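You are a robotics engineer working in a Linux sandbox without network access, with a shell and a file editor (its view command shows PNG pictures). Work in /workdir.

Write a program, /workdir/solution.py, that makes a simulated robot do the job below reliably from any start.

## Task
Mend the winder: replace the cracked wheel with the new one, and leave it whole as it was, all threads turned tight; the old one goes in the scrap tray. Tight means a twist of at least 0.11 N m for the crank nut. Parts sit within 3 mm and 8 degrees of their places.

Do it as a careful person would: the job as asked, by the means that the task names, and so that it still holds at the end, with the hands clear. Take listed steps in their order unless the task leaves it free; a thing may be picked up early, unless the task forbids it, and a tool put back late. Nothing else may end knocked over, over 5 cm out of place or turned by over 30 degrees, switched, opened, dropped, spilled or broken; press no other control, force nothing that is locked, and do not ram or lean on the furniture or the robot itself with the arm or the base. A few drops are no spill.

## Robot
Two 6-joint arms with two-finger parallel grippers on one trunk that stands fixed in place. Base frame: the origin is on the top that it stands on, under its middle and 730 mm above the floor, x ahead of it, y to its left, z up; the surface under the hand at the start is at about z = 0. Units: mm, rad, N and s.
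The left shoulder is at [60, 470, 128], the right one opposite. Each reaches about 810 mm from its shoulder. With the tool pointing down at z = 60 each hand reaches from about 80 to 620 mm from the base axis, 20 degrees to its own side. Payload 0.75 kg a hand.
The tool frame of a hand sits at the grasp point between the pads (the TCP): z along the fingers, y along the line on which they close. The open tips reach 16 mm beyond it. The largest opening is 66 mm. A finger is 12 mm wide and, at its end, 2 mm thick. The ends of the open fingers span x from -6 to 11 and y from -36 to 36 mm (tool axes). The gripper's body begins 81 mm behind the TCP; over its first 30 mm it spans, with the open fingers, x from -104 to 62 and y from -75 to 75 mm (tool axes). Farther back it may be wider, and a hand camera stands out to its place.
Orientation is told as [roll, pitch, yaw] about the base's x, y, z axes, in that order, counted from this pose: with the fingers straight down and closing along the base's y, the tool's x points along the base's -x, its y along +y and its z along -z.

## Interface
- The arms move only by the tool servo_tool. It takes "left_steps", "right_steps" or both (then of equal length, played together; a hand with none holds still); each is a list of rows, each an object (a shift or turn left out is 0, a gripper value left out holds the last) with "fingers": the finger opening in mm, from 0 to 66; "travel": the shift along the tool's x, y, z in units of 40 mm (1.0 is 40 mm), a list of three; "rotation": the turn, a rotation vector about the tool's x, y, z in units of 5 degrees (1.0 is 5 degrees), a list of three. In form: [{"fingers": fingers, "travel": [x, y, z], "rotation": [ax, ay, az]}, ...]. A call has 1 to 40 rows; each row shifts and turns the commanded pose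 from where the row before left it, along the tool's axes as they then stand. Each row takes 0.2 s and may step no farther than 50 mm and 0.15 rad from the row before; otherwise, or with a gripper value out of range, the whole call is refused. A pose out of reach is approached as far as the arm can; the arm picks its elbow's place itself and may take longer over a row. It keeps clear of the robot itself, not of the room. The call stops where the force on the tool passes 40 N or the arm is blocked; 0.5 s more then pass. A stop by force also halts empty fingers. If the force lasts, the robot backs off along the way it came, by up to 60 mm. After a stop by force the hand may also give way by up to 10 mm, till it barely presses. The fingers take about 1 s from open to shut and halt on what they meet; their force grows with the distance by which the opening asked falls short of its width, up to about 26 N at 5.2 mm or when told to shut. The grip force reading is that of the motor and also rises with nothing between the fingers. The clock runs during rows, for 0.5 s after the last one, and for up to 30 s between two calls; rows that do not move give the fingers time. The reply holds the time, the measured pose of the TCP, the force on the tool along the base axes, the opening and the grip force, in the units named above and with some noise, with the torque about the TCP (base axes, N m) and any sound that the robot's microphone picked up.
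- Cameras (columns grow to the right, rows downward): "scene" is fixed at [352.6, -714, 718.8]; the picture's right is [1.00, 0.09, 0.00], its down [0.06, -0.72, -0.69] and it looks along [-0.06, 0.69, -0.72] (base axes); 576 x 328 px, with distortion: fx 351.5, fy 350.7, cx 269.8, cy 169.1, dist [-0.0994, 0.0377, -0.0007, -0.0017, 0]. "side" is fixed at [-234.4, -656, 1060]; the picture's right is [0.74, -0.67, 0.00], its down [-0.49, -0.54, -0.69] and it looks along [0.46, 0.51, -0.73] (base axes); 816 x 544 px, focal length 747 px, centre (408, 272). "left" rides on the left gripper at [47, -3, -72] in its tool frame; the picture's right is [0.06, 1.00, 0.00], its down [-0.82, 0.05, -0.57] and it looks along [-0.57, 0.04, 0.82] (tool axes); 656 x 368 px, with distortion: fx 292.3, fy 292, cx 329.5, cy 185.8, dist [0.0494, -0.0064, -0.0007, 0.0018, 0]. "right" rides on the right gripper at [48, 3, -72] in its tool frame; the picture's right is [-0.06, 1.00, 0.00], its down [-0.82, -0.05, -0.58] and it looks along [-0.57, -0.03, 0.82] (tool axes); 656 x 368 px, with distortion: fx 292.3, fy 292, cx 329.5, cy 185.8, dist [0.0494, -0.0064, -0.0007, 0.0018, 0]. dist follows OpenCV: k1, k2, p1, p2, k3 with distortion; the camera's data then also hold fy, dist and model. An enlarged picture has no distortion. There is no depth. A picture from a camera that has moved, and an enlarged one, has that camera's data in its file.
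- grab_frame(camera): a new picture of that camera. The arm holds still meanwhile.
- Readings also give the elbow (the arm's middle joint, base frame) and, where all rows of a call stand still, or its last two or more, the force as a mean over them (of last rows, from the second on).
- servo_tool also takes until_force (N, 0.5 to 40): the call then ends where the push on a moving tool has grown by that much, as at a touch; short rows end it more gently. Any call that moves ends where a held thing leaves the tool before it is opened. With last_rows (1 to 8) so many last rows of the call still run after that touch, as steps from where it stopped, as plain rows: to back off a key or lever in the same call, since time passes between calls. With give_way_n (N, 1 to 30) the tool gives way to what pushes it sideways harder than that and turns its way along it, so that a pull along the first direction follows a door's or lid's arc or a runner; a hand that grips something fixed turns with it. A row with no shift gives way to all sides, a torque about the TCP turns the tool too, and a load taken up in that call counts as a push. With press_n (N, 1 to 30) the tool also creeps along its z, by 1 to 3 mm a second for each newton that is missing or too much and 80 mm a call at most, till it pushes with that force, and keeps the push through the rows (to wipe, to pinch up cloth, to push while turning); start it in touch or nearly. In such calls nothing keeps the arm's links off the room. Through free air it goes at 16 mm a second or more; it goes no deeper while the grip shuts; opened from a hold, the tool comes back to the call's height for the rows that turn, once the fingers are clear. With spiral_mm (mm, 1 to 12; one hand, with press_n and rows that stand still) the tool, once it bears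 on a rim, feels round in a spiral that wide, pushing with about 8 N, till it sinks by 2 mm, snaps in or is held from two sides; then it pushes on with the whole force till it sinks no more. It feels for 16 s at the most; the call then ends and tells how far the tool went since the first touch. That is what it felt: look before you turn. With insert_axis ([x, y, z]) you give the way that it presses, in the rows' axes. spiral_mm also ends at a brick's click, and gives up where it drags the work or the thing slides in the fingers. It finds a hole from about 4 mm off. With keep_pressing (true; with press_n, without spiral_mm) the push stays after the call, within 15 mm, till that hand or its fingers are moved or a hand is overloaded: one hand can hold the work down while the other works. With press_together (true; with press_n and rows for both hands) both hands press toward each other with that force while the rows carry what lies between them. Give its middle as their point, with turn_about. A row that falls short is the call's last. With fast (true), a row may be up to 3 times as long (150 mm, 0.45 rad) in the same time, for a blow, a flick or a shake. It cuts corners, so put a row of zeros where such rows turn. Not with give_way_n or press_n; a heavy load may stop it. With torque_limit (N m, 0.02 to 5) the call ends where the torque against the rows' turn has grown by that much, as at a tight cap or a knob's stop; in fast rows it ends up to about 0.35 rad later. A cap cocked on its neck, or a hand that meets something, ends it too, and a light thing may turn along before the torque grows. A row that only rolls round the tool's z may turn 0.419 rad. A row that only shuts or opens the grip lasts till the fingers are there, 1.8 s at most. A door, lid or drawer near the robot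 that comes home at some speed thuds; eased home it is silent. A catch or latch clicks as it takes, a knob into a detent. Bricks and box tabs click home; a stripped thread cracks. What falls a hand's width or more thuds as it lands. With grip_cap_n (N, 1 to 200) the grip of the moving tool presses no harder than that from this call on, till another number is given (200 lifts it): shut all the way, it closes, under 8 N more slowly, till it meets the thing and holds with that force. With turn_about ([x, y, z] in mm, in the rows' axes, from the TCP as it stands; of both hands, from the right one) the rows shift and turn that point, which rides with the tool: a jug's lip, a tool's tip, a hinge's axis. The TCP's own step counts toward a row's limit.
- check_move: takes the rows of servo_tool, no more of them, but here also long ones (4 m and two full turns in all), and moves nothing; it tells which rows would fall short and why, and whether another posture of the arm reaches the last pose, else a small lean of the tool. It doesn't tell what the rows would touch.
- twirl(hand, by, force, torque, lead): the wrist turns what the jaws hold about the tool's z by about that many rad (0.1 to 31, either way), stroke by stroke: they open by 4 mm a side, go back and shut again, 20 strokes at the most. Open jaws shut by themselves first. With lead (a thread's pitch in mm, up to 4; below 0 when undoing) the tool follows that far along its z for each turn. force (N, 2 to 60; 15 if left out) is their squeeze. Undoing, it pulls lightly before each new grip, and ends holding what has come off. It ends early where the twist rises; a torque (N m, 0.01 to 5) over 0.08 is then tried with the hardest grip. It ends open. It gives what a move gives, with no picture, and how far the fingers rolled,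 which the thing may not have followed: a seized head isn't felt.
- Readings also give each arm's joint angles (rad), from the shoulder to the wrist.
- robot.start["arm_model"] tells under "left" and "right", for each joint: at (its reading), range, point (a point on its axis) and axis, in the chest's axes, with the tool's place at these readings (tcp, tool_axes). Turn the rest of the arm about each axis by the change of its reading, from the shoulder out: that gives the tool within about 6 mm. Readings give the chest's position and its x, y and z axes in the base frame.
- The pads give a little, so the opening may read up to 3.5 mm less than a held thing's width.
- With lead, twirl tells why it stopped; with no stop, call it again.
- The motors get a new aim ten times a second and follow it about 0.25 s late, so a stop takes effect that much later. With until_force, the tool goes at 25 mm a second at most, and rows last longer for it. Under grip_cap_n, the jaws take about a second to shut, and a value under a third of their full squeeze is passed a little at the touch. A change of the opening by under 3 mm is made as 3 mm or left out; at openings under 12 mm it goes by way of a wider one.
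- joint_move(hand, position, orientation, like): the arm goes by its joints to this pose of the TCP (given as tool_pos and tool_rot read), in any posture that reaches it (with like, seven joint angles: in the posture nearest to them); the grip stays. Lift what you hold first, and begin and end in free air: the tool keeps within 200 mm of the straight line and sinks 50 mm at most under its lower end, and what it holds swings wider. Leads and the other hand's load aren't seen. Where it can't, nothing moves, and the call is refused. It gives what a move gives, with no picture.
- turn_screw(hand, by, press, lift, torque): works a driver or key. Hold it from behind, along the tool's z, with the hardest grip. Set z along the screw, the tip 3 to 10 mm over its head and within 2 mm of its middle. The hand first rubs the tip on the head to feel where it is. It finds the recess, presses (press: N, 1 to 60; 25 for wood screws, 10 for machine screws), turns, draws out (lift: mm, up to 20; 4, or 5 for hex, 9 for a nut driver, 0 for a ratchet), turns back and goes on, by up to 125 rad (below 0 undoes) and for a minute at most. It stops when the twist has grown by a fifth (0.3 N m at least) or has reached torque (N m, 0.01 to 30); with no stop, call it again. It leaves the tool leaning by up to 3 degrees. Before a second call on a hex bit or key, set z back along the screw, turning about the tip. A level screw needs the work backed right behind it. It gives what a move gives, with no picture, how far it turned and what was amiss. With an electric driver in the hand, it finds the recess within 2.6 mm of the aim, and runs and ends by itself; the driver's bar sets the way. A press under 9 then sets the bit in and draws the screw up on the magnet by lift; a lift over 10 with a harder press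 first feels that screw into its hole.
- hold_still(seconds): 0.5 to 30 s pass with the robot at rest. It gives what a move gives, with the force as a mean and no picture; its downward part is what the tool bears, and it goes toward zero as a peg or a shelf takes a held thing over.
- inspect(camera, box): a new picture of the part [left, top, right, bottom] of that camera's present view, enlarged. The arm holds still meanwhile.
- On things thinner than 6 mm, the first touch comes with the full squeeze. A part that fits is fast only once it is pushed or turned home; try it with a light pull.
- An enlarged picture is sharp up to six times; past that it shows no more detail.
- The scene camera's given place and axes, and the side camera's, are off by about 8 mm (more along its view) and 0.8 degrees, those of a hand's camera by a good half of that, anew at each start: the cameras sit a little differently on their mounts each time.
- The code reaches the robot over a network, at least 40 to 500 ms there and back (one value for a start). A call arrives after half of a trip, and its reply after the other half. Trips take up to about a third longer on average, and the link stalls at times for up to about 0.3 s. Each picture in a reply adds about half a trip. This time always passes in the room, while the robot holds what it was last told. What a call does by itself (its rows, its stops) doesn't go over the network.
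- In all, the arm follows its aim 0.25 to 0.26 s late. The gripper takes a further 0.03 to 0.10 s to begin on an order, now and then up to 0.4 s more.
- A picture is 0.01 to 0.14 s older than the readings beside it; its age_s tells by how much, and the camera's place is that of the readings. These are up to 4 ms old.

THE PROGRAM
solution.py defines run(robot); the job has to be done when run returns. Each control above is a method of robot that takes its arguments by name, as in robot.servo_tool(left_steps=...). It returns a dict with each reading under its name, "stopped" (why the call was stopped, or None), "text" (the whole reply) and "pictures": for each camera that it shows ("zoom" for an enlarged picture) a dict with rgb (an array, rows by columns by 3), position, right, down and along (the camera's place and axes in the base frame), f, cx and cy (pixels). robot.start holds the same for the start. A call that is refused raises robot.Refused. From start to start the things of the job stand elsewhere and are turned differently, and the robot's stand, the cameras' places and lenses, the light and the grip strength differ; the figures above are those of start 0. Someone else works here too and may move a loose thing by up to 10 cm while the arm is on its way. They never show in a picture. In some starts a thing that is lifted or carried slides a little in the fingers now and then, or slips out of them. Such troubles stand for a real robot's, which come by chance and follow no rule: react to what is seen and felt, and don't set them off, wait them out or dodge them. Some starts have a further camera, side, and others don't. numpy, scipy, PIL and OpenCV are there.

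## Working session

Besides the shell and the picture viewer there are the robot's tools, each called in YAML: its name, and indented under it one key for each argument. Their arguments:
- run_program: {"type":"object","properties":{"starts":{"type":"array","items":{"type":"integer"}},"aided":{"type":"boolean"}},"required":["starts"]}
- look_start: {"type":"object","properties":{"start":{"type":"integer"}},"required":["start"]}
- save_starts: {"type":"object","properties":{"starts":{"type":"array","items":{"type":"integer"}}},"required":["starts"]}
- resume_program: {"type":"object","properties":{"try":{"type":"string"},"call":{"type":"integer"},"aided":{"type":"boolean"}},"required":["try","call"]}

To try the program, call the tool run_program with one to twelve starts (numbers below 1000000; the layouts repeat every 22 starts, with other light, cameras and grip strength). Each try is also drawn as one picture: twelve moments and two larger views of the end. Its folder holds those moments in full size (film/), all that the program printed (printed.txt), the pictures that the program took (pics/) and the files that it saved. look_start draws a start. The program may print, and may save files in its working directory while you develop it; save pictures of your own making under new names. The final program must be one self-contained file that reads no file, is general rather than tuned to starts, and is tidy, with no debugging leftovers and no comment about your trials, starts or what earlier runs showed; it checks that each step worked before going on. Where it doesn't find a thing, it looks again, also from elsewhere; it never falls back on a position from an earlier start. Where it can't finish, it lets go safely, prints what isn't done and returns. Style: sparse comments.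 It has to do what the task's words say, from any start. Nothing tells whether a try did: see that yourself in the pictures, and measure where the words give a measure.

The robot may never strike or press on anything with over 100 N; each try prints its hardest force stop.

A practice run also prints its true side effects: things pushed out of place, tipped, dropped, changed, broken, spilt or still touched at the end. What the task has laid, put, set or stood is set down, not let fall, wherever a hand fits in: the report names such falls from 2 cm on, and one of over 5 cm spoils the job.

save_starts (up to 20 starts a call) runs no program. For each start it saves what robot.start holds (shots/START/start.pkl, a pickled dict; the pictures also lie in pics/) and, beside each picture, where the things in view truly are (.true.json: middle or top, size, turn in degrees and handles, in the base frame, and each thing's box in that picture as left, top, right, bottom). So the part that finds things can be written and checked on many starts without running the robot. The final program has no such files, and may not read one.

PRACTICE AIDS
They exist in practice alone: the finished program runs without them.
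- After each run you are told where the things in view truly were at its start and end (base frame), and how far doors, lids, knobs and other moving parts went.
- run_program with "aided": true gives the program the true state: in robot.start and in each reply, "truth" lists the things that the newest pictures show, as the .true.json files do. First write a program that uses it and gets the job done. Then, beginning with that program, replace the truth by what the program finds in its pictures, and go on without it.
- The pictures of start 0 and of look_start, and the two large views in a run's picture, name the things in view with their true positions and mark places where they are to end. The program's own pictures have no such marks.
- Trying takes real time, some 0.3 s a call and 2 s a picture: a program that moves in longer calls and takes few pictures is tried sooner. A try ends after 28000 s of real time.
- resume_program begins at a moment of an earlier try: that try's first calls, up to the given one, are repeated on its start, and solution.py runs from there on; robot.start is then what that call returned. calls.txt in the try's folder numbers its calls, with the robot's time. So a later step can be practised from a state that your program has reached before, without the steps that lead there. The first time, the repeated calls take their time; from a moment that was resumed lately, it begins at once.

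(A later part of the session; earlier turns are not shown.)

View /workdir/pics/a.png

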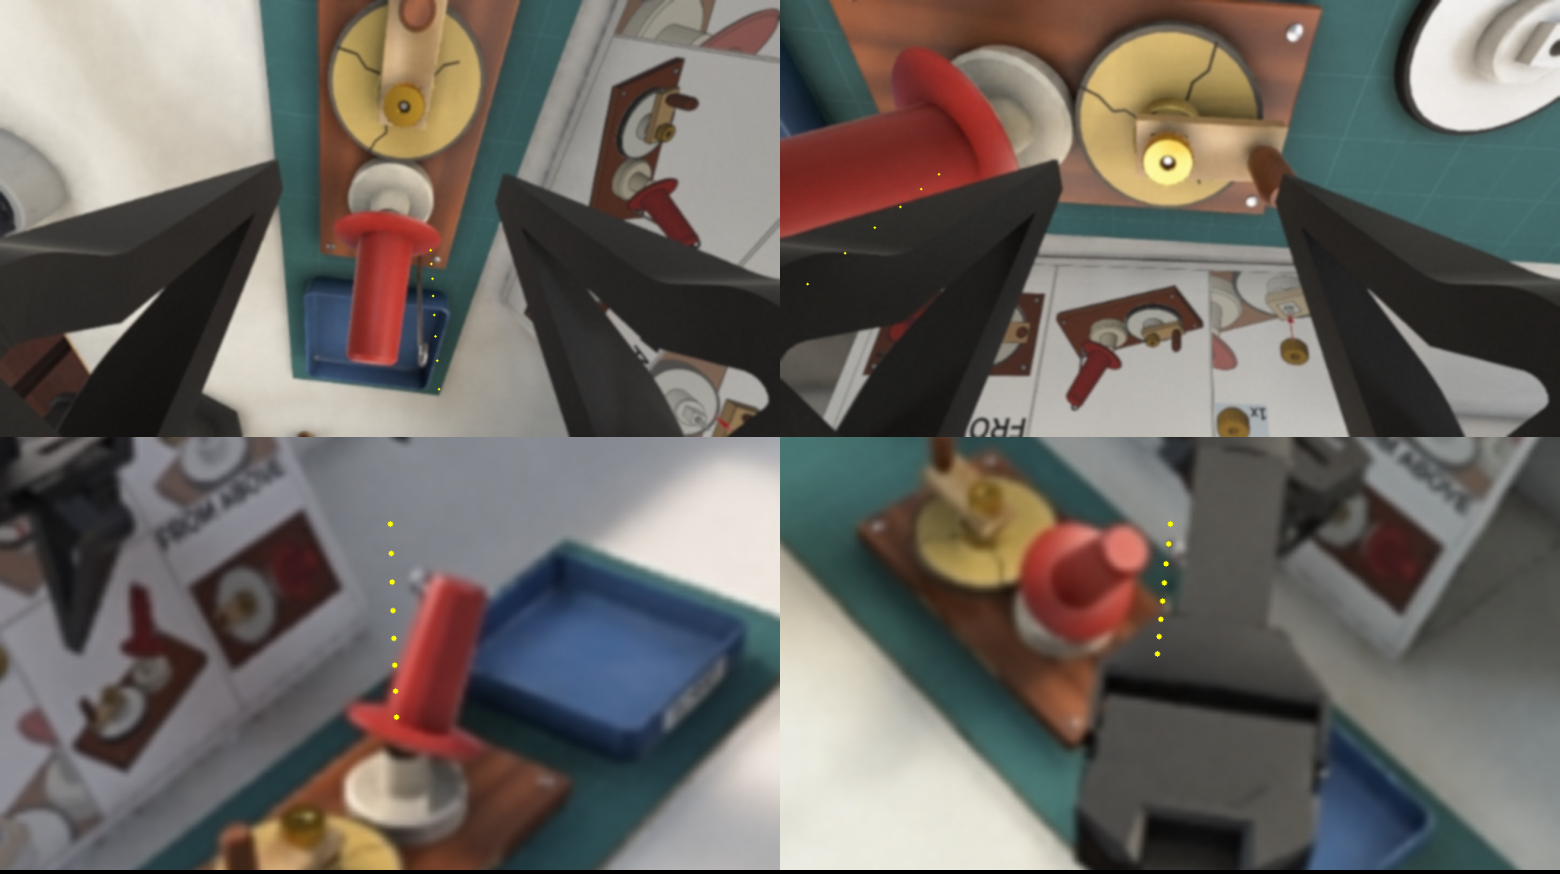

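```bash
cd /workdir; wc -l src/*.py; cat build.sh; cat src/a_geo.py src/b_models.py
```

```text
   88 src/a_geo.py
  192 src/b_models.py
  268 src/c_vision.py
  248 src/d_arm.py
  110 src/e_world.py
  287 src/f_work.py
  387 src/g_job.py
 1580 total
#!/bin/bash
# build.sh [final | resumed-script]
cd /workdir
if [ "$1" = final ]; then cat src/[a-g]_*.py | grep -v '# dev$' > solution.py
elif [ -n "$1" ]; then cat src/[a-g]_*.py dev/wrap.py dev/state.py $1 > solution.py
else cat src/[a-g]_*.py dev/wrap.py > solution.py; fi
python3 -m py_compile solution.py && wc -l solution.py
"""Replace the cracked wheel of the ball winder.

Every part is located by laying a 3-D model on the edges in a hand camera's picture.
Looks at the winder also calibrate the arms. Units: mm and rad; a pose is a 4 x 4 matrix.
"""
from collections import Counter
from dataclasses import dataclass

import cv2
import numpy as np
from scipy.optimize import linprog
from scipy.spatial.transform import Rotation


class Trouble(Exception):
    """A step did not work."""


# ---------------------------------------------------------------- geometry

EYE = np.eye(4)
DOWN = np.diag([-1.0, 1.0, -1.0])
QUARTER = np.pi / 2


def turn(vector):
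    return cv2.Rodrigues(np.asarray(vector, float))[0]


def axis_angle(R):
    return Rotation.from_matrix(R).as_rotvec()


def pose(p=(0, 0, 0), R=EYE[:3, :3]):
    T = np.eye(4)
    T[:3, :3], T[:3, 3] = R, p
    return T


def flat(x=0, y=0, z=0, yaw=0):
    return pose((x, y, z), turn([0, 0, yaw]))


def inv(T):
    return pose(-T[:3, :3].T @ T[:3, 3], T[:3, :3].T)


def apply(T, points):
    return np.asarray(points, float) @ T[:3, :3].T + T[:3, 3]


def twist(d):
    return pose(d[:3], turn(d[3:]))


def between(A, B):
    D = inv(A) @ B
    return np.r_[D[:3, 3], axis_angle(D[:3, :3])]


def raised(T, height):
    return flat(z=height) @ T


def heading(T):
    return np.arctan2(T[1, 0] - T[0, 1], T[0, 0] + T[1, 1])


def tilt(T):
    return np.arccos(np.clip(abs(T[2, 2]), 0, 1))


def wrap(angle, period=2 * np.pi):
    return (angle + period / 2) % period - period / 2


def spread(xy, z, tip, yaw):
    return np.diag(np.square([xy, xy, z, tip, tip, yaw]))


def grid(*lines):
    return np.stack(np.meshgrid(*lines), -1).reshape(-1, len(lines))


def unit(v):
    return v / (np.linalg.norm(v, axis=-1, keepdims=True) + 1e-12)


# ---------------------------------------------------------------- models of the things

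# A tone is log(R/G), log(B/G) and the log of the brightness relative to the table.
PALETTE = {
    "table": (0, 0, 0), "board": (-0.4, 0, -0.8), "plate": (0.4, -0.3, -0.7),
    "red": (0.9, -0.08, -0.8), "yellow": (0.14, -0.48, -0.2), "wood": (0.18, -0.33, -0.15),
    "brass": (0.25, -0.95, -0.4), "dark": (0, 0, -1.3), "white": (0, 0, 0.1),
    "drum": (0.04, -0.08, -0.2), "blue": (-0.35, 0.35, -0.8),
}
COLOUR = {name: i for i, name in enumerate(PALETTE)}
TONES = np.array(list(PALETTE.values()), np.float32)
FAR, NEAR = -1, 1
BOARD_TOP, TRAY_FLOOR = 8, 12
WHEEL_SEAT, CRANK_SEAT, BOSS_TOP, NUT_SEAT, THREAD_END, STUD_TOP = 30, 58, 68, 69, 75, 80


def ring(radius, count, x=0, y=0):
    angle = (np.arange(count) + 0.5) * 2 * np.pi / count
    outward = np.c_[np.cos(angle), np.sin(angle)]
    return outward * radius + [x, y], outward


def rectangle(half_width, y0, y1, counts, margin):
    corners = np.array([[-half_width, y0], [half_width, y0], [half_width, y1], [-half_width, y1]], float)
    points, outward = [], []
    for i in range(4):
        a, b = corners[i], corners[(i + 1) % 4]
        t = unit(b - a)
        points.append(np.linspace(a + margin * t, b - margin * t, counts[i % 2]))
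        outward.append(np.tile([t[1], -t[0]], (counts[i % 2], 1)))
    return np.vstack(points), np.vstack(outward)


def edge_rows(points, outward, tangent, inside, outside=None, side=0, weight=1.0):
    rows = np.zeros((len(points), 13))
    rows[:, :3], rows[:, 3:6], rows[:, 6:9] = points, outward, tangent
    rows[:, 9:] = COLOUR[inside], COLOUR.get(outside, -1), side, weight
    return rows


class Model:
    """Solids that tell what hides what, and the edges that are sought in pictures."""

    def __init__(self):
        self.solids, self.lines, self.rods = [], [], []

    def box(self, low, high, colour, at=EYE, is_round=False):
        low, high = np.array(low, float), np.array(high, float)
        self.solids.append((at @ pose((low + high) / 2), (high - low) / 2, is_round, COLOUR[colour]))

    def cylinder(self, radius, z0, z1, colour, at=EYE):
        self.box([-radius, -radius, z0], [radius, radius, z1], colour, at, True)

    def outline(self, shape, z, inside, outside=None, side=0, weight=1.0, at=EYE):
        points, outward = shape
        outward = np.c_[outward, np.zeros(len(points))] @ at[:3, :3].T
        points = apply(at, np.c_[points, np.full(len(points), z)])
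        self.lines.append(edge_rows(points, outward, np.cross(at[:3, 2], outward), inside, outside, side, weight))

    def rod(self, r0, r1, z0, z1, colour, count, at=EYE):
        self.rods.append((r0, r1, z0, z1, colour, count, at))

    def corners(self):
        return np.vstack([apply(at, grid([-1, 1], [-1, 1], [-1, 1]) * half) for at, half, _, _ in self.solids])

    def distance(self, points):
        gaps = []
        for at, half, is_round, _ in self.solids:
            p = np.abs(apply(inv(at), points))
            if is_round:
                p = np.c_[np.hypot(p[:, 0], p[:, 1]), np.zeros(len(p)), p[:, 2]]
            gaps.append(np.linalg.norm(np.maximum(p - half, 0), axis=1))
        return np.min(gaps, 0)

    def edges(self, eye):
        rows = list(self.lines)
        for r0, r1, z0, z1, colour, count, at in self.rods:
            x, y, z = apply(inv(at), eye)
            cosine = (r0 + (r1 - r0) * (z - z0) / (z1 - z0)) / (np.hypot(x, y) + 1e-9)
            for sign in (1, -1):
                angle = np.arctan2(y, x) + sign * np.arccos(np.clip(cosine, -1, 1))
                out = np.array([np.cos(angle), np.sin(angle), 0])
                a, b = apply(at, [out * r0 + [0, 0, z0], out * r1 + [0, 0, z1]])
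                rows.append(edge_rows(np.linspace(a, b, count), at[:3, :3] @ out, unit(b - a), colour,
                                      weight=float(abs(cosine) < 0.7)))
        return np.vstack(rows)


def board_model():
    m = Model()
    m.box([-110, -440, 0], [110, 340, 8], "board")
    return m


def winder_model(wheel=None):
    """The origin is on the table under the axle; the spindle stands toward -y."""
    m = Model()
    m.box([-65, -175, 12], [65, 75, 25], "plate")
    plate = rectangle(65, -175, 75, (26, 50), 4)
    m.outline(plate, 25, "plate", side=FAR)
    m.outline(plate, 13.8, "plate", side=NEAR, weight=0.3)
    for x in (-53.1, 53.1):
        for y in (-163, 63.1):
            m.outline(ring(3.85, 12, x, y), 27.2, "white", "plate")
    drum = pose((0, -91.6, 0))
    m.cylinder(36, 26, 44.4, "drum", drum)
    m.cylinder(15, 44, 76, "drum", drum)
    m.outline(ring(36, 60), 44.4, "drum", side=FAR, at=drum)
    spindle = pose((0, -101.9, 81.2), turn([0.52, 0, 0]))
    m.cylinder(41.8, -3, 1, "red", spindle)
    m.cylinder(19, 0, 89, "red", spindle)
    m.outline(ring(41.8, 60), -1, "red", at=spindle)
    m.rod(20.7, 17.05, 11, 84, "red", 14, spindle)
    m.cylinder(3.5, 26, STUD_TOP, "drum")
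    if wheel:
        wheel_model(wheel, m, flat(z=WHEEL_SEAT))
    else:
        m.cylinder(16, 26, WHEEL_SEAT, "white")
        m.outline(ring(16, 48), WHEEL_SEAT, "white", "plate", side=FAR)
        m.outline(ring(16, 48), WHEEL_SEAT, "white", "plate", side=NEAR, weight=0.3)
        m.outline(ring(2.1, 16), STUD_TOP, "white", "plate")
    return m


def wheel_model(colour, m=None, at=EYE):
    m = m or Model()
    m.cylinder(55, 0.5, 10.5, "dark", at)
    m.cylinder(51.1, 0, 12, colour, at)
    m.cylinder(20, 12, 28, colour, at)
    m.box([-9, -9, 28], [9, 9, 38], colour, at)
    m.outline(ring(51.1, 96), 12, colour, "dark", at=at)
    m.outline(ring(55, 64), 10.2, "dark", side=FAR, weight=0.3, at=at)
    if at is EYE:
        m.outline(ring(4.2, 24), 38, colour, colour)
    return m


def crank_model():
    """The origin is under the middle of the square hole; the handle stands toward +y."""
    m = Model()
    for x0, y0, x1, y1 in ((-16, -17, 16, -9.5), (-16, 9.5, 16, 60), (-16, -10, -9.5, 10), (9.5, -10, 16, 10)):
        m.box([x0, y0, 0], [x1, y1, 10], "wood")
    points, outward = rectangle(9.5, -9.5, 9.5, (10, 10), 1.5)
    for shape in (rectangle(16, -17, 60, (14, 30), 2), (points, -outward)):
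        m.outline(shape, 9.7, "wood", side=FAR)
        m.outline(shape, 0.3, "wood", side=NEAR)
    handle = pose((0, 49.5, 0))
    m.cylinder(8.6, 10, 52, "plate", handle)
    m.rod(8.6, 8.6, 18, 42, "plate", 10, handle)
    return m


def nut_model():
    m = Model()
    m.cylinder(12.3, 0, 14, "brass")
    m.outline(ring(12.05, 64), 14, "brass", "brass")
    m.outline(ring(4.0, 32), 14, "brass", "brass")
    return m


def tray_model():
    m = Model()
    m.box([-79, -79, 0], [79, 79, TRAY_FLOOR - BOARD_TOP], "blue")
    for side in range(4):
        m.box([76, -79, 0], [79, 79, 29], "blue", flat(yaw=side * QUARTER))
    m.outline(rectangle(80, -80, 80, (24, 24), 14), 29, "blue", side=FAR)
    m.outline(rectangle(78, -78, 78, (24, 24), 14), 1, "blue", side=NEAR, weight=0.3)
    return m


def finger_model(gap):
    m = Model()
    for sign in (1, -1):
        for a, b, outward, count in (((6.5, 0, 16), (-0.2, 0, 16), (0, -1, 0), 10),
                                     ((8.47, 2.28, 14.2), (13.85, 15.29, -14), (1, 0, 0), 20),
                                     ((-2.32, 0.15, 14.2), (-12.38, 2.89, -14), (0, -1, 0), 20)):
            a, b = (np.add([a, b], [0, gap / 2, 0])) * [1, sign, 1]
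            m.lines.append(edge_rows(np.linspace(a, b, count), np.multiply(outward, [1, sign, 1]),
                                     unit(b - a), "dark", "table"))
    return m


FINGER_OUTLINE = np.array([(8.1, 0, 16), (8.1, 1.5, 16), (14.8, 17.6, -19), (15.5, 110, -19),
                           (-40, 110, -60), (-29, 7, -60), (-1.7, 0, 16)])


def hand_points(gap):
    finger = np.array([(-2, 1, 15), (7, 1, 15), (-8, 2, 0), (11, 9, 0), (-14, 3, -19), (15, 18, -19),
                       (-28, 8, -55), (20, 35, -55)]) + [0, gap / 2, 0]
    return np.vstack([finger, finger * [1, -1, 1], grid(np.linspace(-104, 62, 9), np.linspace(-75, 75, 8), [-81, -111])])
```

```bash
cd /workdir; cat src/c_vision.py
```

```text
# ---------------------------------------------------------------- vision

def tone(rgb):
    level = np.log(rgb + 8)
    return np.stack([level[..., 0] - level[..., 1], level[..., 2] - level[..., 1], level.mean(-1)], -1)


class View:
    def __init__(self, picture):
        self.rgb = cv2.GaussianBlur(picture["rgb"].astype(np.float32), (0, 0), 0.7)
        self.size = np.array(self.rgb.shape[1::-1])
        axes = np.array([picture["right"], picture["down"], picture["along"]]).T
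        self.told = pose(picture["position"], Rotation.from_matrix(axes).as_matrix())
        self.focal = np.array([picture["f"], picture.get("fy", picture["f"])])
        self.centre = np.array([picture["cx"], picture["cy"]]) - 0.5
        self.dist = np.array(picture.get("dist", np.zeros(5)), float)
        self.clear = np.ones(self.rgb.shape[:2], np.float32)
        self.tones = tone(cv2.GaussianBlur(self.rgb, (0, 0), 0.8))
        self.tones[..., 2] -= np.percentile(self.tones[..., 2], 92)

    def project(self, points):
        n = points[..., :2] / np.maximum(points[..., 2:], 1e-3)
        if self.dist.any():
            k1, k2, p1, p2 = self.dist[:4]
            x, y = n[..., 0], n[..., 1]
            r = np.minimum(x * x + y * y, 3)
            gain = 1 + k1 * r + k2 * r * r
            n = np.stack([x * gain + 2 * p1 * x * y + p2 * (r + 2 * x * x),
                          y * gain + p1 * (r + 2 * y * y) + 2 * p2 * x * y], -1)
        return n * self.focal + self.centre

    def rays(self, pixels):
        rays = np.c_[(pixels - self.centre) / self.focal, np.ones(len(pixels))]
        for _ in range(5 if self.dist.any() else 0):
            rays[:, :2] += (pixels - self.project(rays)) / self.focal
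        return rays

    def hide_fingers(self, mount, gap):
        cover = np.zeros(self.clear.shape, np.uint8)
        for sign in (1, -1):
            corners = apply(inv(mount), (FINGER_OUTLINE + [0, gap / 2, 0]) * [1, sign, 1])
            points = np.vstack([np.linspace(a, b, 8) for a, b in zip(corners, np.roll(corners, -1, 0))])
            cv2.fillPoly(cover, [np.clip(self.project(points), -9999, 9999).round().astype(np.int32)], 1)
        self.clear = 1 - cv2.dilate(cover, np.ones((11, 11))).astype(np.float32)

    def from_above(self, at, half_size, step):
        """The tones on the x-y plane of `at` (camera frame), and where that plane is seen."""
        line = np.arange(-round(half_size / step), round(half_size / step) + 1) * step
        points = apply(at, np.stack([*np.meshgrid(line, line), np.zeros((len(line),) * 2)], -1))
        pixels = np.clip(self.project(points), -99, 9999)
        return sample(self.tones, pixels), sample(self.clear, pixels) * (points[..., 2] > 10), line


def sample(image, pixels):
    pixels = pixels.astype(np.float32)
    return cv2.remap(image, pixels[..., 0], pixels[..., 1], cv2.INTER_LINEAR)


def likeness(tones, colour):
    """How well the hue matches, from 0 to 1."""
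    hue = np.array(PALETTE[colour][:2], np.float32)
    size = np.linalg.norm(hue)
    if size < 0.1:
        return np.exp(-np.square(tones[..., :2] / 0.16).sum(-1) / 2)
    along = tones[..., :2] @ hue / size
    across = tones[..., 0] * hue[1] / size - tones[..., 1] * hue[0] / size
    return np.clip(along / size * 3 - 1, 0, 1) * np.exp(-np.square(across / (0.06 + 0.16 * size)) / 2)


def cast(scene, rays):
    """Depth and colour of what each ray meets; a scene is a list of (model, pose in the camera)."""
    depth, colour = np.full(len(rays), np.inf), np.full(len(rays), COLOUR["table"])
    for model, T in scene:
        for at, half, is_round, paint in model.solids:
            M = inv(T @ at)
            eye, d = M[:3, 3], rays @ M[:3, :3].T
            d[np.abs(d) < 1e-9] = 1e-9
            a, b = (-half - eye) / d, (half - eye) / d
            enter, leave = np.minimum(a, b).max(1), np.maximum(a, b).min(1)
            if is_round:
                A, B = np.square(d[:, :2]).sum(1), d[:, :2] @ eye[:2]
                root = np.sqrt(np.maximum(B * B - A * (eye[:2] @ eye[:2] - half[0] ** 2), 0))
                enter, leave = np.maximum(enter, (-B - root) / A), np.minimum(leave, (root - B) / A)
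            hit = (enter < leave) & (enter > 0) & (enter < depth)
            depth[hit], colour[hit] = enter[hit], paint
    return depth, colour


def surface(scene, points):
    """The height of what lies uppermost at each (x, y); here the scene's poses are in the base frame."""
    far = 1e6
    to_eye = inv(pose((0, 0, far), DOWN))
    rays = apply(to_eye, np.c_[points, np.zeros(len(points))]) / far
    return np.maximum(far - cast([(model, to_eye @ T) for model, T in scene], rays)[0], 0)


def visible_edges(view, model, T, others):
    rows = model.edges(inv(T)[:3, 3])
    points, outward = apply(T, rows[:, :3]), rows[:, 3:6] @ T[:3, :3].T
    pixels = view.project(points)
    tangent = unit(view.project(points + 0.1 * rows[:, 6:9] @ T[:3, :3].T) - pixels)
    normal = tangent[:, ::-1] * [1, -1]
    normal *= np.sign(((view.project(points + 0.1 * outward) - pixels) * normal).sum(1))[:, None]
    keep = (points[:, 2] > 20) & (pixels > 5).all(1) & (pixels < view.size - 6).all(1)
    keep &= (rows[:, 11] * (outward * points).sum(1) <= 0) & (rows[:, 12] > 0)
    pixels = np.clip(pixels, 0, view.size)
    keep &= sample(view.clear, pixels[None])[0] > 0.5
    scene = [(model, T), *others]
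    probe = max(3, 1.0 * view.focal[0] / np.median(points[:, 2]))
    inner_depth, _ = cast(scene, view.rays(pixels - probe * normal))
    outer_depth, behind = cast(scene, view.rays(pixels + probe * normal))
    keep &= np.minimum(inner_depth, outer_depth) > points[:, 2] * (1 - 4 * probe / view.focal[0]) - 3
    step = TONES[np.where(rows[:, 10] < 0, behind, rows[:, 10]).astype(int)] - TONES[rows[:, 9].astype(int)]
    contrast = step * [1, 1, 0.12]
    strength = (contrast * step).sum(1)
    shiny = rows[:, 9] == rows[:, 10]
    keep &= shiny | (strength > 0.015)
    return rows[keep], pixels[keep], normal[keep], contrast[keep] / (strength[keep, None] + 1e-9)


def seek_edges(view, pixels, normal, contrast, reach):
    """How far along each normal the expected step in tone (any step, if none is given) lies."""
    offsets = np.arange(-reach - 3, reach + 3.01, 0.5)
    line = pixels[:, None] + offsets[None, :, None] * normal[:, None]
    sideways = (normal[:, ::-1] * [1, -1])[:, None]
    profile = sum(sample(view.rgb, line + k * sideways) for k in (-1.2, 0, 1.2)) / 3
    tones = tone(profile)
    step = (tones[:, 9:-3] + tones[:, 10:-2] - tones[:, 2:-10] - tones[:, 3:-9]) / 2
    rise = np.where(contrast.any(1, keepdims=True), (step * contrast[:, None]).sum(-1),
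                    np.linalg.norm(step * [2.5, 2.5, 2], axis=-1))
    offsets = offsets[6:-6]
    peak = np.zeros(rise.shape, bool)
    peak[:, 1:-1] = (rise[:, 1:-1] >= rise[:, :-2]) & (rise[:, 1:-1] >= rise[:, 2:])
    score = peak * np.minimum(rise, 1) * (1 - 0.5 * (offsets / reach) ** 2)
    i, j = np.arange(len(pixels)), score.argmax(1)
    ramp = profile[i[:, None], j[:, None] + np.arange(13)]
    first = ramp[:, :2].mean(1, keepdims=True)
    change = ramp[:, -2:].mean(1, keepdims=True) - first
    part = np.clip(((ramp - first) * change).sum(-1) / (np.square(change).sum(-1) + 1e-6), 0, 1)
    return offsets[j] + np.clip((0.5 - part).sum(1) / 2, -1.5, 1.5), (score[i, j] > 0) & (rise[i, j] > 0.25)


@dataclass
class Fit:
    pose: np.ndarray
    cov: np.ndarray
    count: int = 0
    share: float = 0.0


def fit_edges(view, model, expected, cov, others=(), start=None, reach=5):
    """The model's pose in the camera that best suits both its edges and what was expected."""
    T = expected if start is None else start
    reach = max(reach * view.focal[0] / np.linalg.norm(T[:3, 3]), 8)
    prior = np.linalg.inv(cov)
    nudges = [(twist(axis * h), h) for axis, h in zip(np.eye(6), [1e-2] * 3 + [1e-4] * 3)]
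    for span in [r for r in (40, 28, 20, 12, 8, 5) if r <= reach] + [3.5, 3]:
        rows, pixels, normal, contrast = visible_edges(view, model, T, others)
        if len(rows) < 12:
            return Fit(expected, cov)
        offset, found = seek_edges(view, pixels, normal, contrast, span)
        goal = pixels + offset[:, None] * normal

        def misses(at):
            return ((goal - view.project(apply(at, rows[:, :3]))) * normal).sum(1)

        for i in range(4):
            miss = misses(T)
            slope = np.stack([(miss - misses(T @ nudge)) / h for nudge, h in nudges], 1)
            scale = max(span / (2 + i), 0.8)
            weight = found * rows[:, 12] / (1 + (miss / scale) ** 2) ** 2 / (1.5 * scale) ** 2
            information = slope.T @ (slope * weight[:, None]) + prior
            T = T @ twist(np.linalg.solve(information, slope.T @ (weight * miss) - prior @ between(expected, T)))
    good = found & (np.abs(miss) < 1.3 + view.focal[0] / 1500)
    return Fit(T, np.linalg.inv(information), int(good.sum()), float(np.average(good, weights=rows[:, 12])))


def best_fit(view, model, expected, cov, others, reach, starts=()):
    """Fit from the expected pose; unless that is plainly right, from other starts as well."""
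    fits = []
    for start in [*starts, expected] + [expected @ flat(*xy) for xy in ring(0.8 * reach, 5)[0]]:
        fits.append(fit_edges(view, model, expected, cov, others, start, reach))
        if fits[-1].share > 0.85:
            break
    return max(fits, key=lambda fit: fit.count * fit.share)


def match_patterns(views, patterns, centre, half_size, yaws, step=2.5, count=3):
    """The best places (x, y, yaw) for flat patterns of tone, seen in (view, camera pose) pairs."""
    scores = 0
    for view, camera in views:
        for height, size, feature, shape in patterns:
            tones, seen, line = view.from_above(inv(camera) @ flat(*centre, height), half_size + size, step)
            image = (feature(tones) * seen).astype(np.float32)
            n = round(size / step)
            x, y = np.meshgrid(*[np.arange(-n, n + 1) * step] * 2)
            layers = []
            for yaw in yaws:
                kernel = shape(x * np.cos(yaw) + y * np.sin(yaw), y * np.cos(yaw) - x * np.sin(yaw)).astype(np.float32)
                kernel /= np.where(kernel < 0, max(-kernel[kernel < 0].sum(), 1), kernel[kernel > 0].sum())
                layers.append(cv2.filter2D(image, -1, kernel))
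            middle, m = len(line) // 2, int(half_size / step)
            scores = scores + np.array(layers)[:, middle - m:middle + m + 1, middle - m:middle + m + 1]
    line = np.arange(-m, m + 1) * step
    places = []
    for _ in range(count):
        k, i, j = np.unravel_index(scores.argmax(), scores.shape)
        places.append((scores[k, i, j], centre[0] + line[j], centre[1] + line[i], yaws[k]))
        scores[:, max(i - 8, 0):i + 9, max(j - 8, 0):j + 9] = -9
    return places


def disc(inner, outer, gap=3):
    return lambda x, y: 1.0 * (np.hypot(x, y) < inner) - (abs(np.hypot(x, y) - (inner + gap + outer) / 2)
                                                         < (outer - inner - gap) / 2)


def slab(half_width, y0, y1, border):
    def shape(x, y):
        beyond = np.maximum(abs(x) - half_width, np.maximum(y0 - y, y - y1))
        return 1.0 * (beyond < 0) - ((beyond > 3) & (beyond < border))
    return shape


def rim(inner, outer):
    return lambda x, y: 1.0 * (abs(np.hypot(x, y) - (inner + outer) / 2) < (outer - inner) / 2) - (
        abs(np.hypot(x, y) - inner + 8) < 5)


def hue_of(*colours):
    return lambda tones: np.max([likeness(tones, colour) for colour in colours], 0)


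def darkness(tones):
    return np.clip(-tones[..., 2], 0, 1.5)


def brightness(tones):
    return likeness(tones, "white") * np.clip(1 + tones[..., 2], 0, 1)


def zoom_box(lens, points, margin=14):
    pixels = lens.project(points)
    low, high = pixels.min(0) - margin, pixels.max(0) + margin
    half = np.maximum((high - low) / 2, [90, 50])
    half = np.minimum(np.maximum(half, half[::-1] * [1.2, 0.56]), lens.size / 2)
    middle = np.clip((low + high) / 2, half, lens.size - half)
    return np.r_[middle - half, middle + half].round()


def boss_yaw(view, wheel):
    """How far the square boss is turned in the wheel's frame (camera pose), and how clear that is."""
    step = 0.15
    tones, seen, line = view.from_above(wheel @ flat(z=37.7), 14, step)
    image = cv2.GaussianBlur(tones[..., 2], (0, 0), 1.2)
    gx, gy = cv2.Scharr(image, -1, 1, 0) * seen, cv2.Scharr(image, -1, 0, 1) * seen
    yaws = np.radians(np.arange(0, 360))
    out = np.c_[np.cos(yaws), np.sin(yaws)]
    sides = []
    for half in np.arange(8, 10.1, 0.25):
        points = half * out[:, None] + np.linspace(-7, 7, 29)[None, :, None] * (out[:, ::-1] * [-1, 1])[:, None]
        pixels = (points - line[0]) / step
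        sides.append(np.abs(np.median(sample(gx, pixels) * out[:, :1] + sample(gy, pixels) * out[:, 1:], 1)))
    score = np.sqrt(np.max(sides, 0)).reshape(4, 90).sum(0)
    score = score + np.roll(score, 1) + np.roll(score, -1)
    return wrap(yaws[score.argmax()], np.pi / 2), score.max() / (np.median(score) + 1e-9)
```

```bash
cd /workdir; cat src/d_arm.py src/e_world.py
```

```text
# ---------------------------------------------------------------- arms

JOINTS = [0, 1, 3, 4, 5, 6]
TOOL_LENGTH = 200
EASY_REACH = 560
TRUNK_CLEARANCE = 195
# Calibration of an arm: joint offsets, sag of the joints, shift of the base, pose of the camera's mount.
CALIBRATION_SPREAD = np.r_[[0.015] * 3, [0.04] * 3, [0.008] * 6, [3.0] * 3, [0.3] * 3, [0.007] * 3]


def tool_pose(position, yaw, lean=(0, 0)):
    """The tool pointing down; `lean` is how far its back end tips toward x and y."""
    return pose(position, turn([-lean[1], lean[0], 0]) @ turn([0, 0, yaw]) @ DOWN)


class Arm:
    def __init__(self, robot, name):
        self.robot, self.name = robot, name
        start = robot.start
        model = start["arm_model"][name]
        chest = pose(start["chest position"], np.array(start["chest axes"]).T)
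        self.home = np.array(model["at"])[JOINTS]
        self.limits = np.array(model["range"])[JOINTS]
        self.pivots = apply(chest, np.array(model["point"])[JOINTS])
        self.axes = unit(np.array(model["axis"])[JOINTS] @ chest[:3, :3].T)
        self.home_tool = chest @ pose(model["tcp"], Rotation.from_matrix(np.array(model["tool_axes"]).T).as_matrix())
        self.shoulder = self.pivots[1]
        self.side = np.sign(self.shoulder[1])
        self.calibration = np.zeros(len(CALIBRATION_SPREAD))
        # A joint trails its command by an offset, plus or minus its play.
        self.lag = np.array([[0, -0.016, -0.013, 0, 0, 0], [0.005, 0.0125, 0.0055, 0.0045, 0.005, 0.006]]).T
        self.lag_cov = np.tile(np.diag([0.004, 0.0015]) ** 2, (6, 1, 1))
        self.held, self.grip = None, EYE
        self.read(start)
        self.lens = View(start["pictures"][name])
        self.mount = inv(self.told) @ self.lens.told
        self.lose_command()

    def chain(self, q):
        """The tool's pose as the robot would read it, and its Jacobian."""
        T, axes, pivots = EYE, [], []
        for axis, pivot, angle in zip(self.axes, self.pivots, q - self.home):
            axes.append(T[:3, :3] @ axis)
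            pivots.append(apply(T, pivot))
            R = turn(axis * angle)
            T = T @ pose(pivot - R @ pivot, R)
        T = T @ self.home_tool
        return T, np.vstack([np.cross(axes, T[:3, 3] - np.array(pivots)).T, np.array(axes).T])

    def tool(self, q=None, calibration=None):
        """The tool's true pose."""
        q = self.q if q is None else q
        c = self.calibration if calibration is None else calibration
        return pose(c[12:15]) @ self.chain(q + c[:6] + c[6:12] * self.chain(q)[1][2] / 300)[0]

    def camera_mount(self, calibration=None):
        return twist((self.calibration if calibration is None else calibration)[15:]) @ self.mount

    def camera(self, calibration=None):
        return self.tool(calibration=calibration) @ self.camera_mount(calibration)

    def solve(self, goal, q, forward):
        scale = np.r_[1, 1, 1, 200, 200, 200]
        for _ in range(40):
            T = forward(q)
            error = np.r_[goal[:3, 3] - T[:3, 3], axis_angle(goal[:3, :3] @ T[:3, :3].T)] * scale
            if np.abs(error).max() < 0.02:
                break
            slope = self.chain(q)[1] * scale[:, None]
            step = np.linalg.solve(slope.T @ slope + 4 * np.eye(6), slope.T @ error)
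            q = np.clip(q + step * min(1, 0.3 / np.abs(step).max()), *self.limits.T)
        return q, np.abs(error).max()

    def read(self, reply):
        self.reply = reply
        told = pose(reply[self.name + "_tool_pos"],
                    Rotation.from_euler("xyz", reply[self.name + "_tool_rot"]).as_matrix() @ DOWN)
        self.told = told
        self.q = self.solve(told, np.array(reply[self.name + "_joint angles"])[JOINTS], lambda q: self.chain(q)[0])[0]
        self.gap = reply[self.name + "_finger_gap"]

    def lose_command(self):
        """After a call that moved by itself, the commanded pose can only be guessed."""
        self.command = self.chain(self.q + self.lag[:, 0])[0]
        self.lag_cov[:, 0, 0] += self.lag[:, 1] ** 2
        self.in_step = False

    def regain_command(self):
        if self.in_step:
            return
        self.command = self.chain(self.q + self.lag[:, 0])[0]
        angles = Rotation.from_matrix(self.command[:3, :3] @ DOWN).as_euler("xyz")
        self.read(self.robot.joint_move(hand=self.name, position=self.command[:3, 3].tolist(),
                                        orientation=angles.tolist(), like=self.reply[self.name + "_joint angles"]))
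        self.lag[:, 0] = [0, -0.016, -0.013, 0, 0, 0]
        self.lag_cov[:, 0, 0] = 0.004 ** 2
        self.in_step = True

    def servo(self, rows):
        reply = self.robot.servo_tool(**{self.name + "_steps": rows})
        self.read(reply)
        cut_short = bool(reply["stopped"]) or "out of reach" in reply["text"]
        if cut_short:
            self.lose_command()
        if self.held and not self.holds(self.held):
            raise Trouble(f"the {self.held.name} slipped out of the fingers")
        if cut_short:
            raise Trouble(f"the {self.name} arm was stopped: {reply['stopped'] or 'out of reach'}")

    def holds(self, thing):
        return self.gap > thing.width - 8 and "left the tool" not in (self.reply["stopped"] or "")

    def push(self):
        """How hard the hand is being pushed up."""
        return self.reply[self.name + "_force"][2]

    def twist_felt(self):
        """The torque against a clockwise roll, the wrist's friction included."""
        return -np.dot(self.reply[self.name + "_torque"], self.told[:3, 2])

    def rows_to(self, target):
        origin, change, rows = self.command, between(self.command, target), []
        count = int(max(np.linalg.norm(change[:3]) / 48, np.linalg.norm(change[3:]) / 0.145)) + 1
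        for i in range(1, count + 1):
            there = origin @ twist(change * i / count)
            step = between(self.command, there)
            rows.append({"travel": (step[:3] / 40).tolist(), "rotation": (np.degrees(step[3:]) / 5).tolist()})
            self.command = there
        return rows

    def follow(self, path, learn=True):
        """Take the joints along the path, leading each one by its lag."""
        rows, mark, way = [], self.q.copy(), np.zeros(6)
        for q in path:
            moved = np.abs(q - mark) > 0.0012
            way[moved], mark[moved] = np.sign(q - mark)[moved], q[moved]
            rows += self.rows_to(self.chain(q + self.lag[:, 0] + way * self.lag[:, 1])[0])
        rows.append({})
        before = self.q
        for i in range(0, len(rows), 40):
            self.servo(rows[i:i + 40])
        self.lag_cov[:, 0, 0] += 0.0007 ** 2 + (0.004 * np.linalg.norm((self.q - before)[:3])) ** 2
        for j in np.nonzero(learn * (way * (self.q - before) > 0.002))[0]:
            h = np.array([1, way[j]])
            gain = self.lag_cov[j] @ h / (h @ self.lag_cov[j] @ h + 0.003 ** 2)
            self.lag[j] += gain * np.clip(path[-1][j] - self.q[j], -0.015, 0.015)
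            self.lag_cov[j] -= np.outer(gain, h @ self.lag_cov[j])

    def unpack(self, T):
        """Position, yaw and lean, with the yaw in the range that this wrist covers."""
        back = -T[:3, 2]
        lean = unit(back[:2]) * np.arccos(np.clip(back[2], -1, 1))
        yaw = heading(pose(R=turn([lean[1], -lean[0], 0]) @ T[:3, :3] @ DOWN))
        middle = self.bearing(T)
        return np.r_[T[:3, 3], middle + wrap(yaw - middle), lean]

    def bearing(self, T):
        """The tool's yaw at this place when the wrist is not rolled."""
        return np.arctan2(*(T[1::-1, 3] - self.shoulder[1::-1]))

    def path(self, goals, pace):
        q, here, path = self.q, self.unpack(self.tool()), []
        for goal in goals:
            there = self.unpack(goal)
            change = there - here
            count = int(max(np.linalg.norm(change[:3]) / pace, np.linalg.norm(change[3:]) / 0.11)) + 1
            nearest = min(TRUNK_CLEARANCE, np.hypot(*here[:2]), np.hypot(*there[:2]))
            for point in np.linspace(here, there, count + 1)[1:]:
                point[:2] *= max(1, nearest / np.hypot(*point[:2]))
                q, error = self.solve(tool_pose(point[:3], point[3], point[4:]), q, self.tool)
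                if error > 3:
                    raise Trouble(f"the {self.name} hand cannot reach {point[:3].round()}")
                path.append(q)
            here = there
        return path

    def glide(self, *goals, pace=20, learn=True):
        self.regain_command()
        self.follow(self.path(goals, pace), learn)

    def settle(self, goal, across=0.8, upright=1.5, point=(0, 0, 12), tries=7, pace=8):
        """Move until a point of the tool is within these distances of where the goal puts it."""
        for _ in range(tries):
            error = apply(goal, point) - apply(self.tool(), point)
            if (np.hypot(*error[:2]) < across and abs(error[2]) < upright
                    and np.linalg.norm(between(self.tool(), goal)[3:]) < 0.03):
                return
            self.glide(goal, pace=pace)
        if np.linalg.norm(between(self.tool(), goal)[:3]) > 4 + across:
            raise Trouble(f"the {self.name} hand does not get to its place")

    def eased(self, T):
        """The pose, leaned toward the shoulder as far as is needed to reach it with a bent elbow."""
        point = self.unpack(T)
        toward = unit(self.shoulder[:2] - point[:2])
        while self.stretch(T) > EASY_REACH + 15 and np.linalg.norm(point[4:]) < 0.9:
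            point[4:] += 0.02 * toward
            T = tool_pose(point[:3], point[3], point[4:])
        return T

    def stretch(self, T):
        return np.linalg.norm(apply(T, [0, 0, -TOOL_LENGTH]) - self.shoulder)

    def strain(self, T):
        """Zero where the arm takes this pose with ease."""
        axis = apply(T, [[0, 0, -80], [0, 0, -TOOL_LENGTH]])
        return (max(self.stretch(T) - EASY_REACH, 0) + max(TRUNK_CLEARANCE - np.hypot(*axis.T[:2]).min(), 0)
                + 200 * max(abs(self.unpack(T)[3] - self.bearing(T)) - 2.85, 0))

    def fingers(self, opening):
        self.servo([{"fingers": float(opening)}, {}])

    def roll(self, angle, rise=0.0, opening=None):
        """Turn the tool about its own axis, anticlockwise as seen from above."""
        self.regain_command()
        count = int(abs(angle) / 0.41) + 1
        row = {"rotation": [0, 0, -np.degrees(angle / count) / 5], "travel": [0, 0, -rise / count / 40]}
        self.command = self.command @ flat(z=-rise, yaw=-angle)
        self.servo(([{"fingers": opening}] if opening else []) + [row] * count + [{}])

    def picture(self, box=None):
        if box is None:
            reply = self.robot.grab_frame(camera=self.name)
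        else:
            reply = self.robot.inspect(camera=self.name, box=[int(v) for v in box])
        if self.name + "_tool_pos" in reply:
            self.read(reply)
        view = View(reply["pictures"][self.name if box is None else "zoom"])
        view.hide_fingers(self.camera_mount(), self.gap)
        return view

    def close_up(self, points):
        return self.picture(zoom_box(self.lens, apply(inv(self.camera()), points)))

    def find_mount(self):
        """Measure where the camera sits on the hand by the outline of the fingers."""
        view = self.picture((120, 50, 540, 286))
        view.clear[:] = 1
        expected = inv(view.told) @ self.told
        fits = [fit_edges(view, finger_model(self.gap), expected, spread(6, 6, 0.003, 0.003),
                          start=expected @ flat(x, y), reach=6) for x in (-7, 0, 7) for y in (-5, 0, 5)]
        best = max(fits, key=lambda fit: fit.count)
        report('mount', best); say('mount', inv(expected)[:3, 3], inv(best.pose)[:3, 3])  # dev
        if best.share > 0.7:
            self.mount = inv(best.pose)
        return best.share > 0.7


# ---------------------------------------------------------------- what is known

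class Thing:
    """`patterns` find it in a wide view; a part is gripped over `width`, with the fingertips at `pinch`."""

    def __init__(self, name, model, patterns=(), yaws=(0.0,), width=0, pinch=(0, 0, 0), seat=0):
        self.name, self.model, self.patterns, self.yaws = name, model, patterns, yaws
        self.width, self.pinch, self.seat = width, pinch, seat
        self.pose = None
        points = grid(*[np.arange(-60, 61, 5.0)] * 2)
        points = np.c_[points, np.zeros(len(points))]
        self.sole = points[model.distance(points) < 0.6]

    def hold(self, yaw, lean=0.0):
        """The tool's pose in the part's frame; it leans about the line on which the fingers close."""
        return flat(*self.pinch, yaw) @ pose(R=DOWN @ turn([0, lean, 0])) @ flat(-2 * (self.width > 30), 0, -16)

    def corners(self):
        return apply(self.pose, self.model.corners())


class World:
    """A Kalman filter over the poses of the things and the calibration of the arms."""

    def __init__(self, arms, things):
        self.arms, self.things = arms, things
        sizes = [len(CALIBRATION_SPREAD)] * len(arms) + [6] * len(things)
        self.slot = {item: slice(end - size, end) for item, size, end in zip(arms + things, sizes, np.cumsum(sizes))}
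        self.cov = np.zeros((sum(sizes), sum(sizes)))
        self.last_posture = {arm: arm.q for arm in arms}
        for arm in arms:
            self.loosen(arm, np.diag(CALIBRATION_SPREAD ** 2))

    def loosen(self, item, cov):
        slot = self.slot[item]
        self.cov[slot, slot][:len(cov), :len(cov)] += cov

    def put(self, thing, T, cov):
        thing.pose = T
        self.cov[self.slot[thing], :] = self.cov[:, self.slot[thing]] = 0
        self.loosen(thing, cov)

    def placed(self, without=None):
        return [(thing.model, thing.pose) for thing in self.things if thing.pose is not None and thing is not without]

    def scene(self, arm, without=None):
        to_camera = inv(arm.camera())
        held = [] if arm.held in (None, without) else [(arm.held.model, arm.tool() @ arm.grip)]
        return [(model, to_camera @ T) for model, T in self.placed(without) + held]

    def room(self, points, without=None):
        return np.min([model.distance(apply(inv(T), points)) for model, T in self.placed(without)], 0)

    def resting(self, thing, x, y, yaw):
        """The pose in which a part would lie here: on the lowest plane over what is under it."""
        points = apply(flat(x, y, 0, yaw), thing.sole)[:, :2]
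        middle = points.mean(0)
        a, b, c = linprog([0, 0, 1], -np.c_[points - middle, np.ones(len(points))],
                          -surface(self.placed(thing), points), bounds=[(-0.6, 0.6)] * 2 + [(0, None)]).x
        return pose((x, y, c + np.dot([a, b], [x, y] - middle)), turn(np.arctan([b, -a, 0])) @ turn([0, 0, yaw]))

    def expect(self, arm, thing):
        """The thing's pose in the camera, and how that changes with the filter's state."""
        moved = np.linalg.norm(arm.q - self.last_posture[arm])
        self.last_posture[arm] = arm.q
        self.loosen(arm, np.eye(6) * (0.003 * min(moved, 0.7)) ** 2)
        expected = inv(arm.camera()) @ thing.pose
        slope = np.zeros((6, len(self.cov)))
        slope[:, self.slot[thing]] = np.eye(6)
        for i, nudge in enumerate(np.diag(CALIBRATION_SPREAD * 1e-3)):
            nudged = inv(arm.camera(arm.calibration + nudge)) @ thing.pose
            slope[:, self.slot[arm].start + i] = between(expected, nudged) / nudge[i]
        return expected, slope, slope @ self.cov @ slope.T + spread(0.1, 0.1, 0.0005, 0.0005)

    def correct(self, arm, thing, fit):
        for last in (False, True):
            expected, slope, cov = self.expect(arm, thing)
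            gain = self.cov @ slope.T @ np.linalg.inv(cov)
            change = gain @ between(expected, fit.pose)
            for each in self.arms:
                each.calibration = each.calibration + change[self.slot[each]]
            for each in self.things:
                if each.pose is not None:
                    each.pose = each.pose @ twist(change[self.slot[each]])
            if last:
                self.cov -= gain @ (cov - fit.cov) @ gain.T

    def observe(self, arm, view, thing, reach=5, least=0.55, places=()):
        """Fit the thing in the picture, and learn from a good fit."""
        expected, _, cov = self.expect(arm, thing)
        starts = [inv(arm.camera()) @ place for place in places]
        fit = best_fit(view, thing.model, expected, cov, self.scene(arm, thing), reach, starts)
        report(thing.name, fit)  # dev
        if fit.share < least or fit.count < 20:
            return False
        self.correct(arm, thing, fit)
        say('   ', thing.name, p6(thing.pose), '| tool', p6(arm.tool()))  # dev
        return True

    def observe_held(self, arm, view, cov, reach, least=0.55):
        expected = inv(arm.camera_mount()) @ arm.grip
        fit = best_fit(view, arm.held.model, expected, cov, self.scene(arm, arm.held), reach)
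        report('held ' + arm.held.name, fit)  # dev
        if fit.share < least or fit.count < 20:
            return False
        arm.grip = arm.camera_mount() @ fit.pose
        say('    grip', p6(inv(arm.grip)))  # dev
        return True
```

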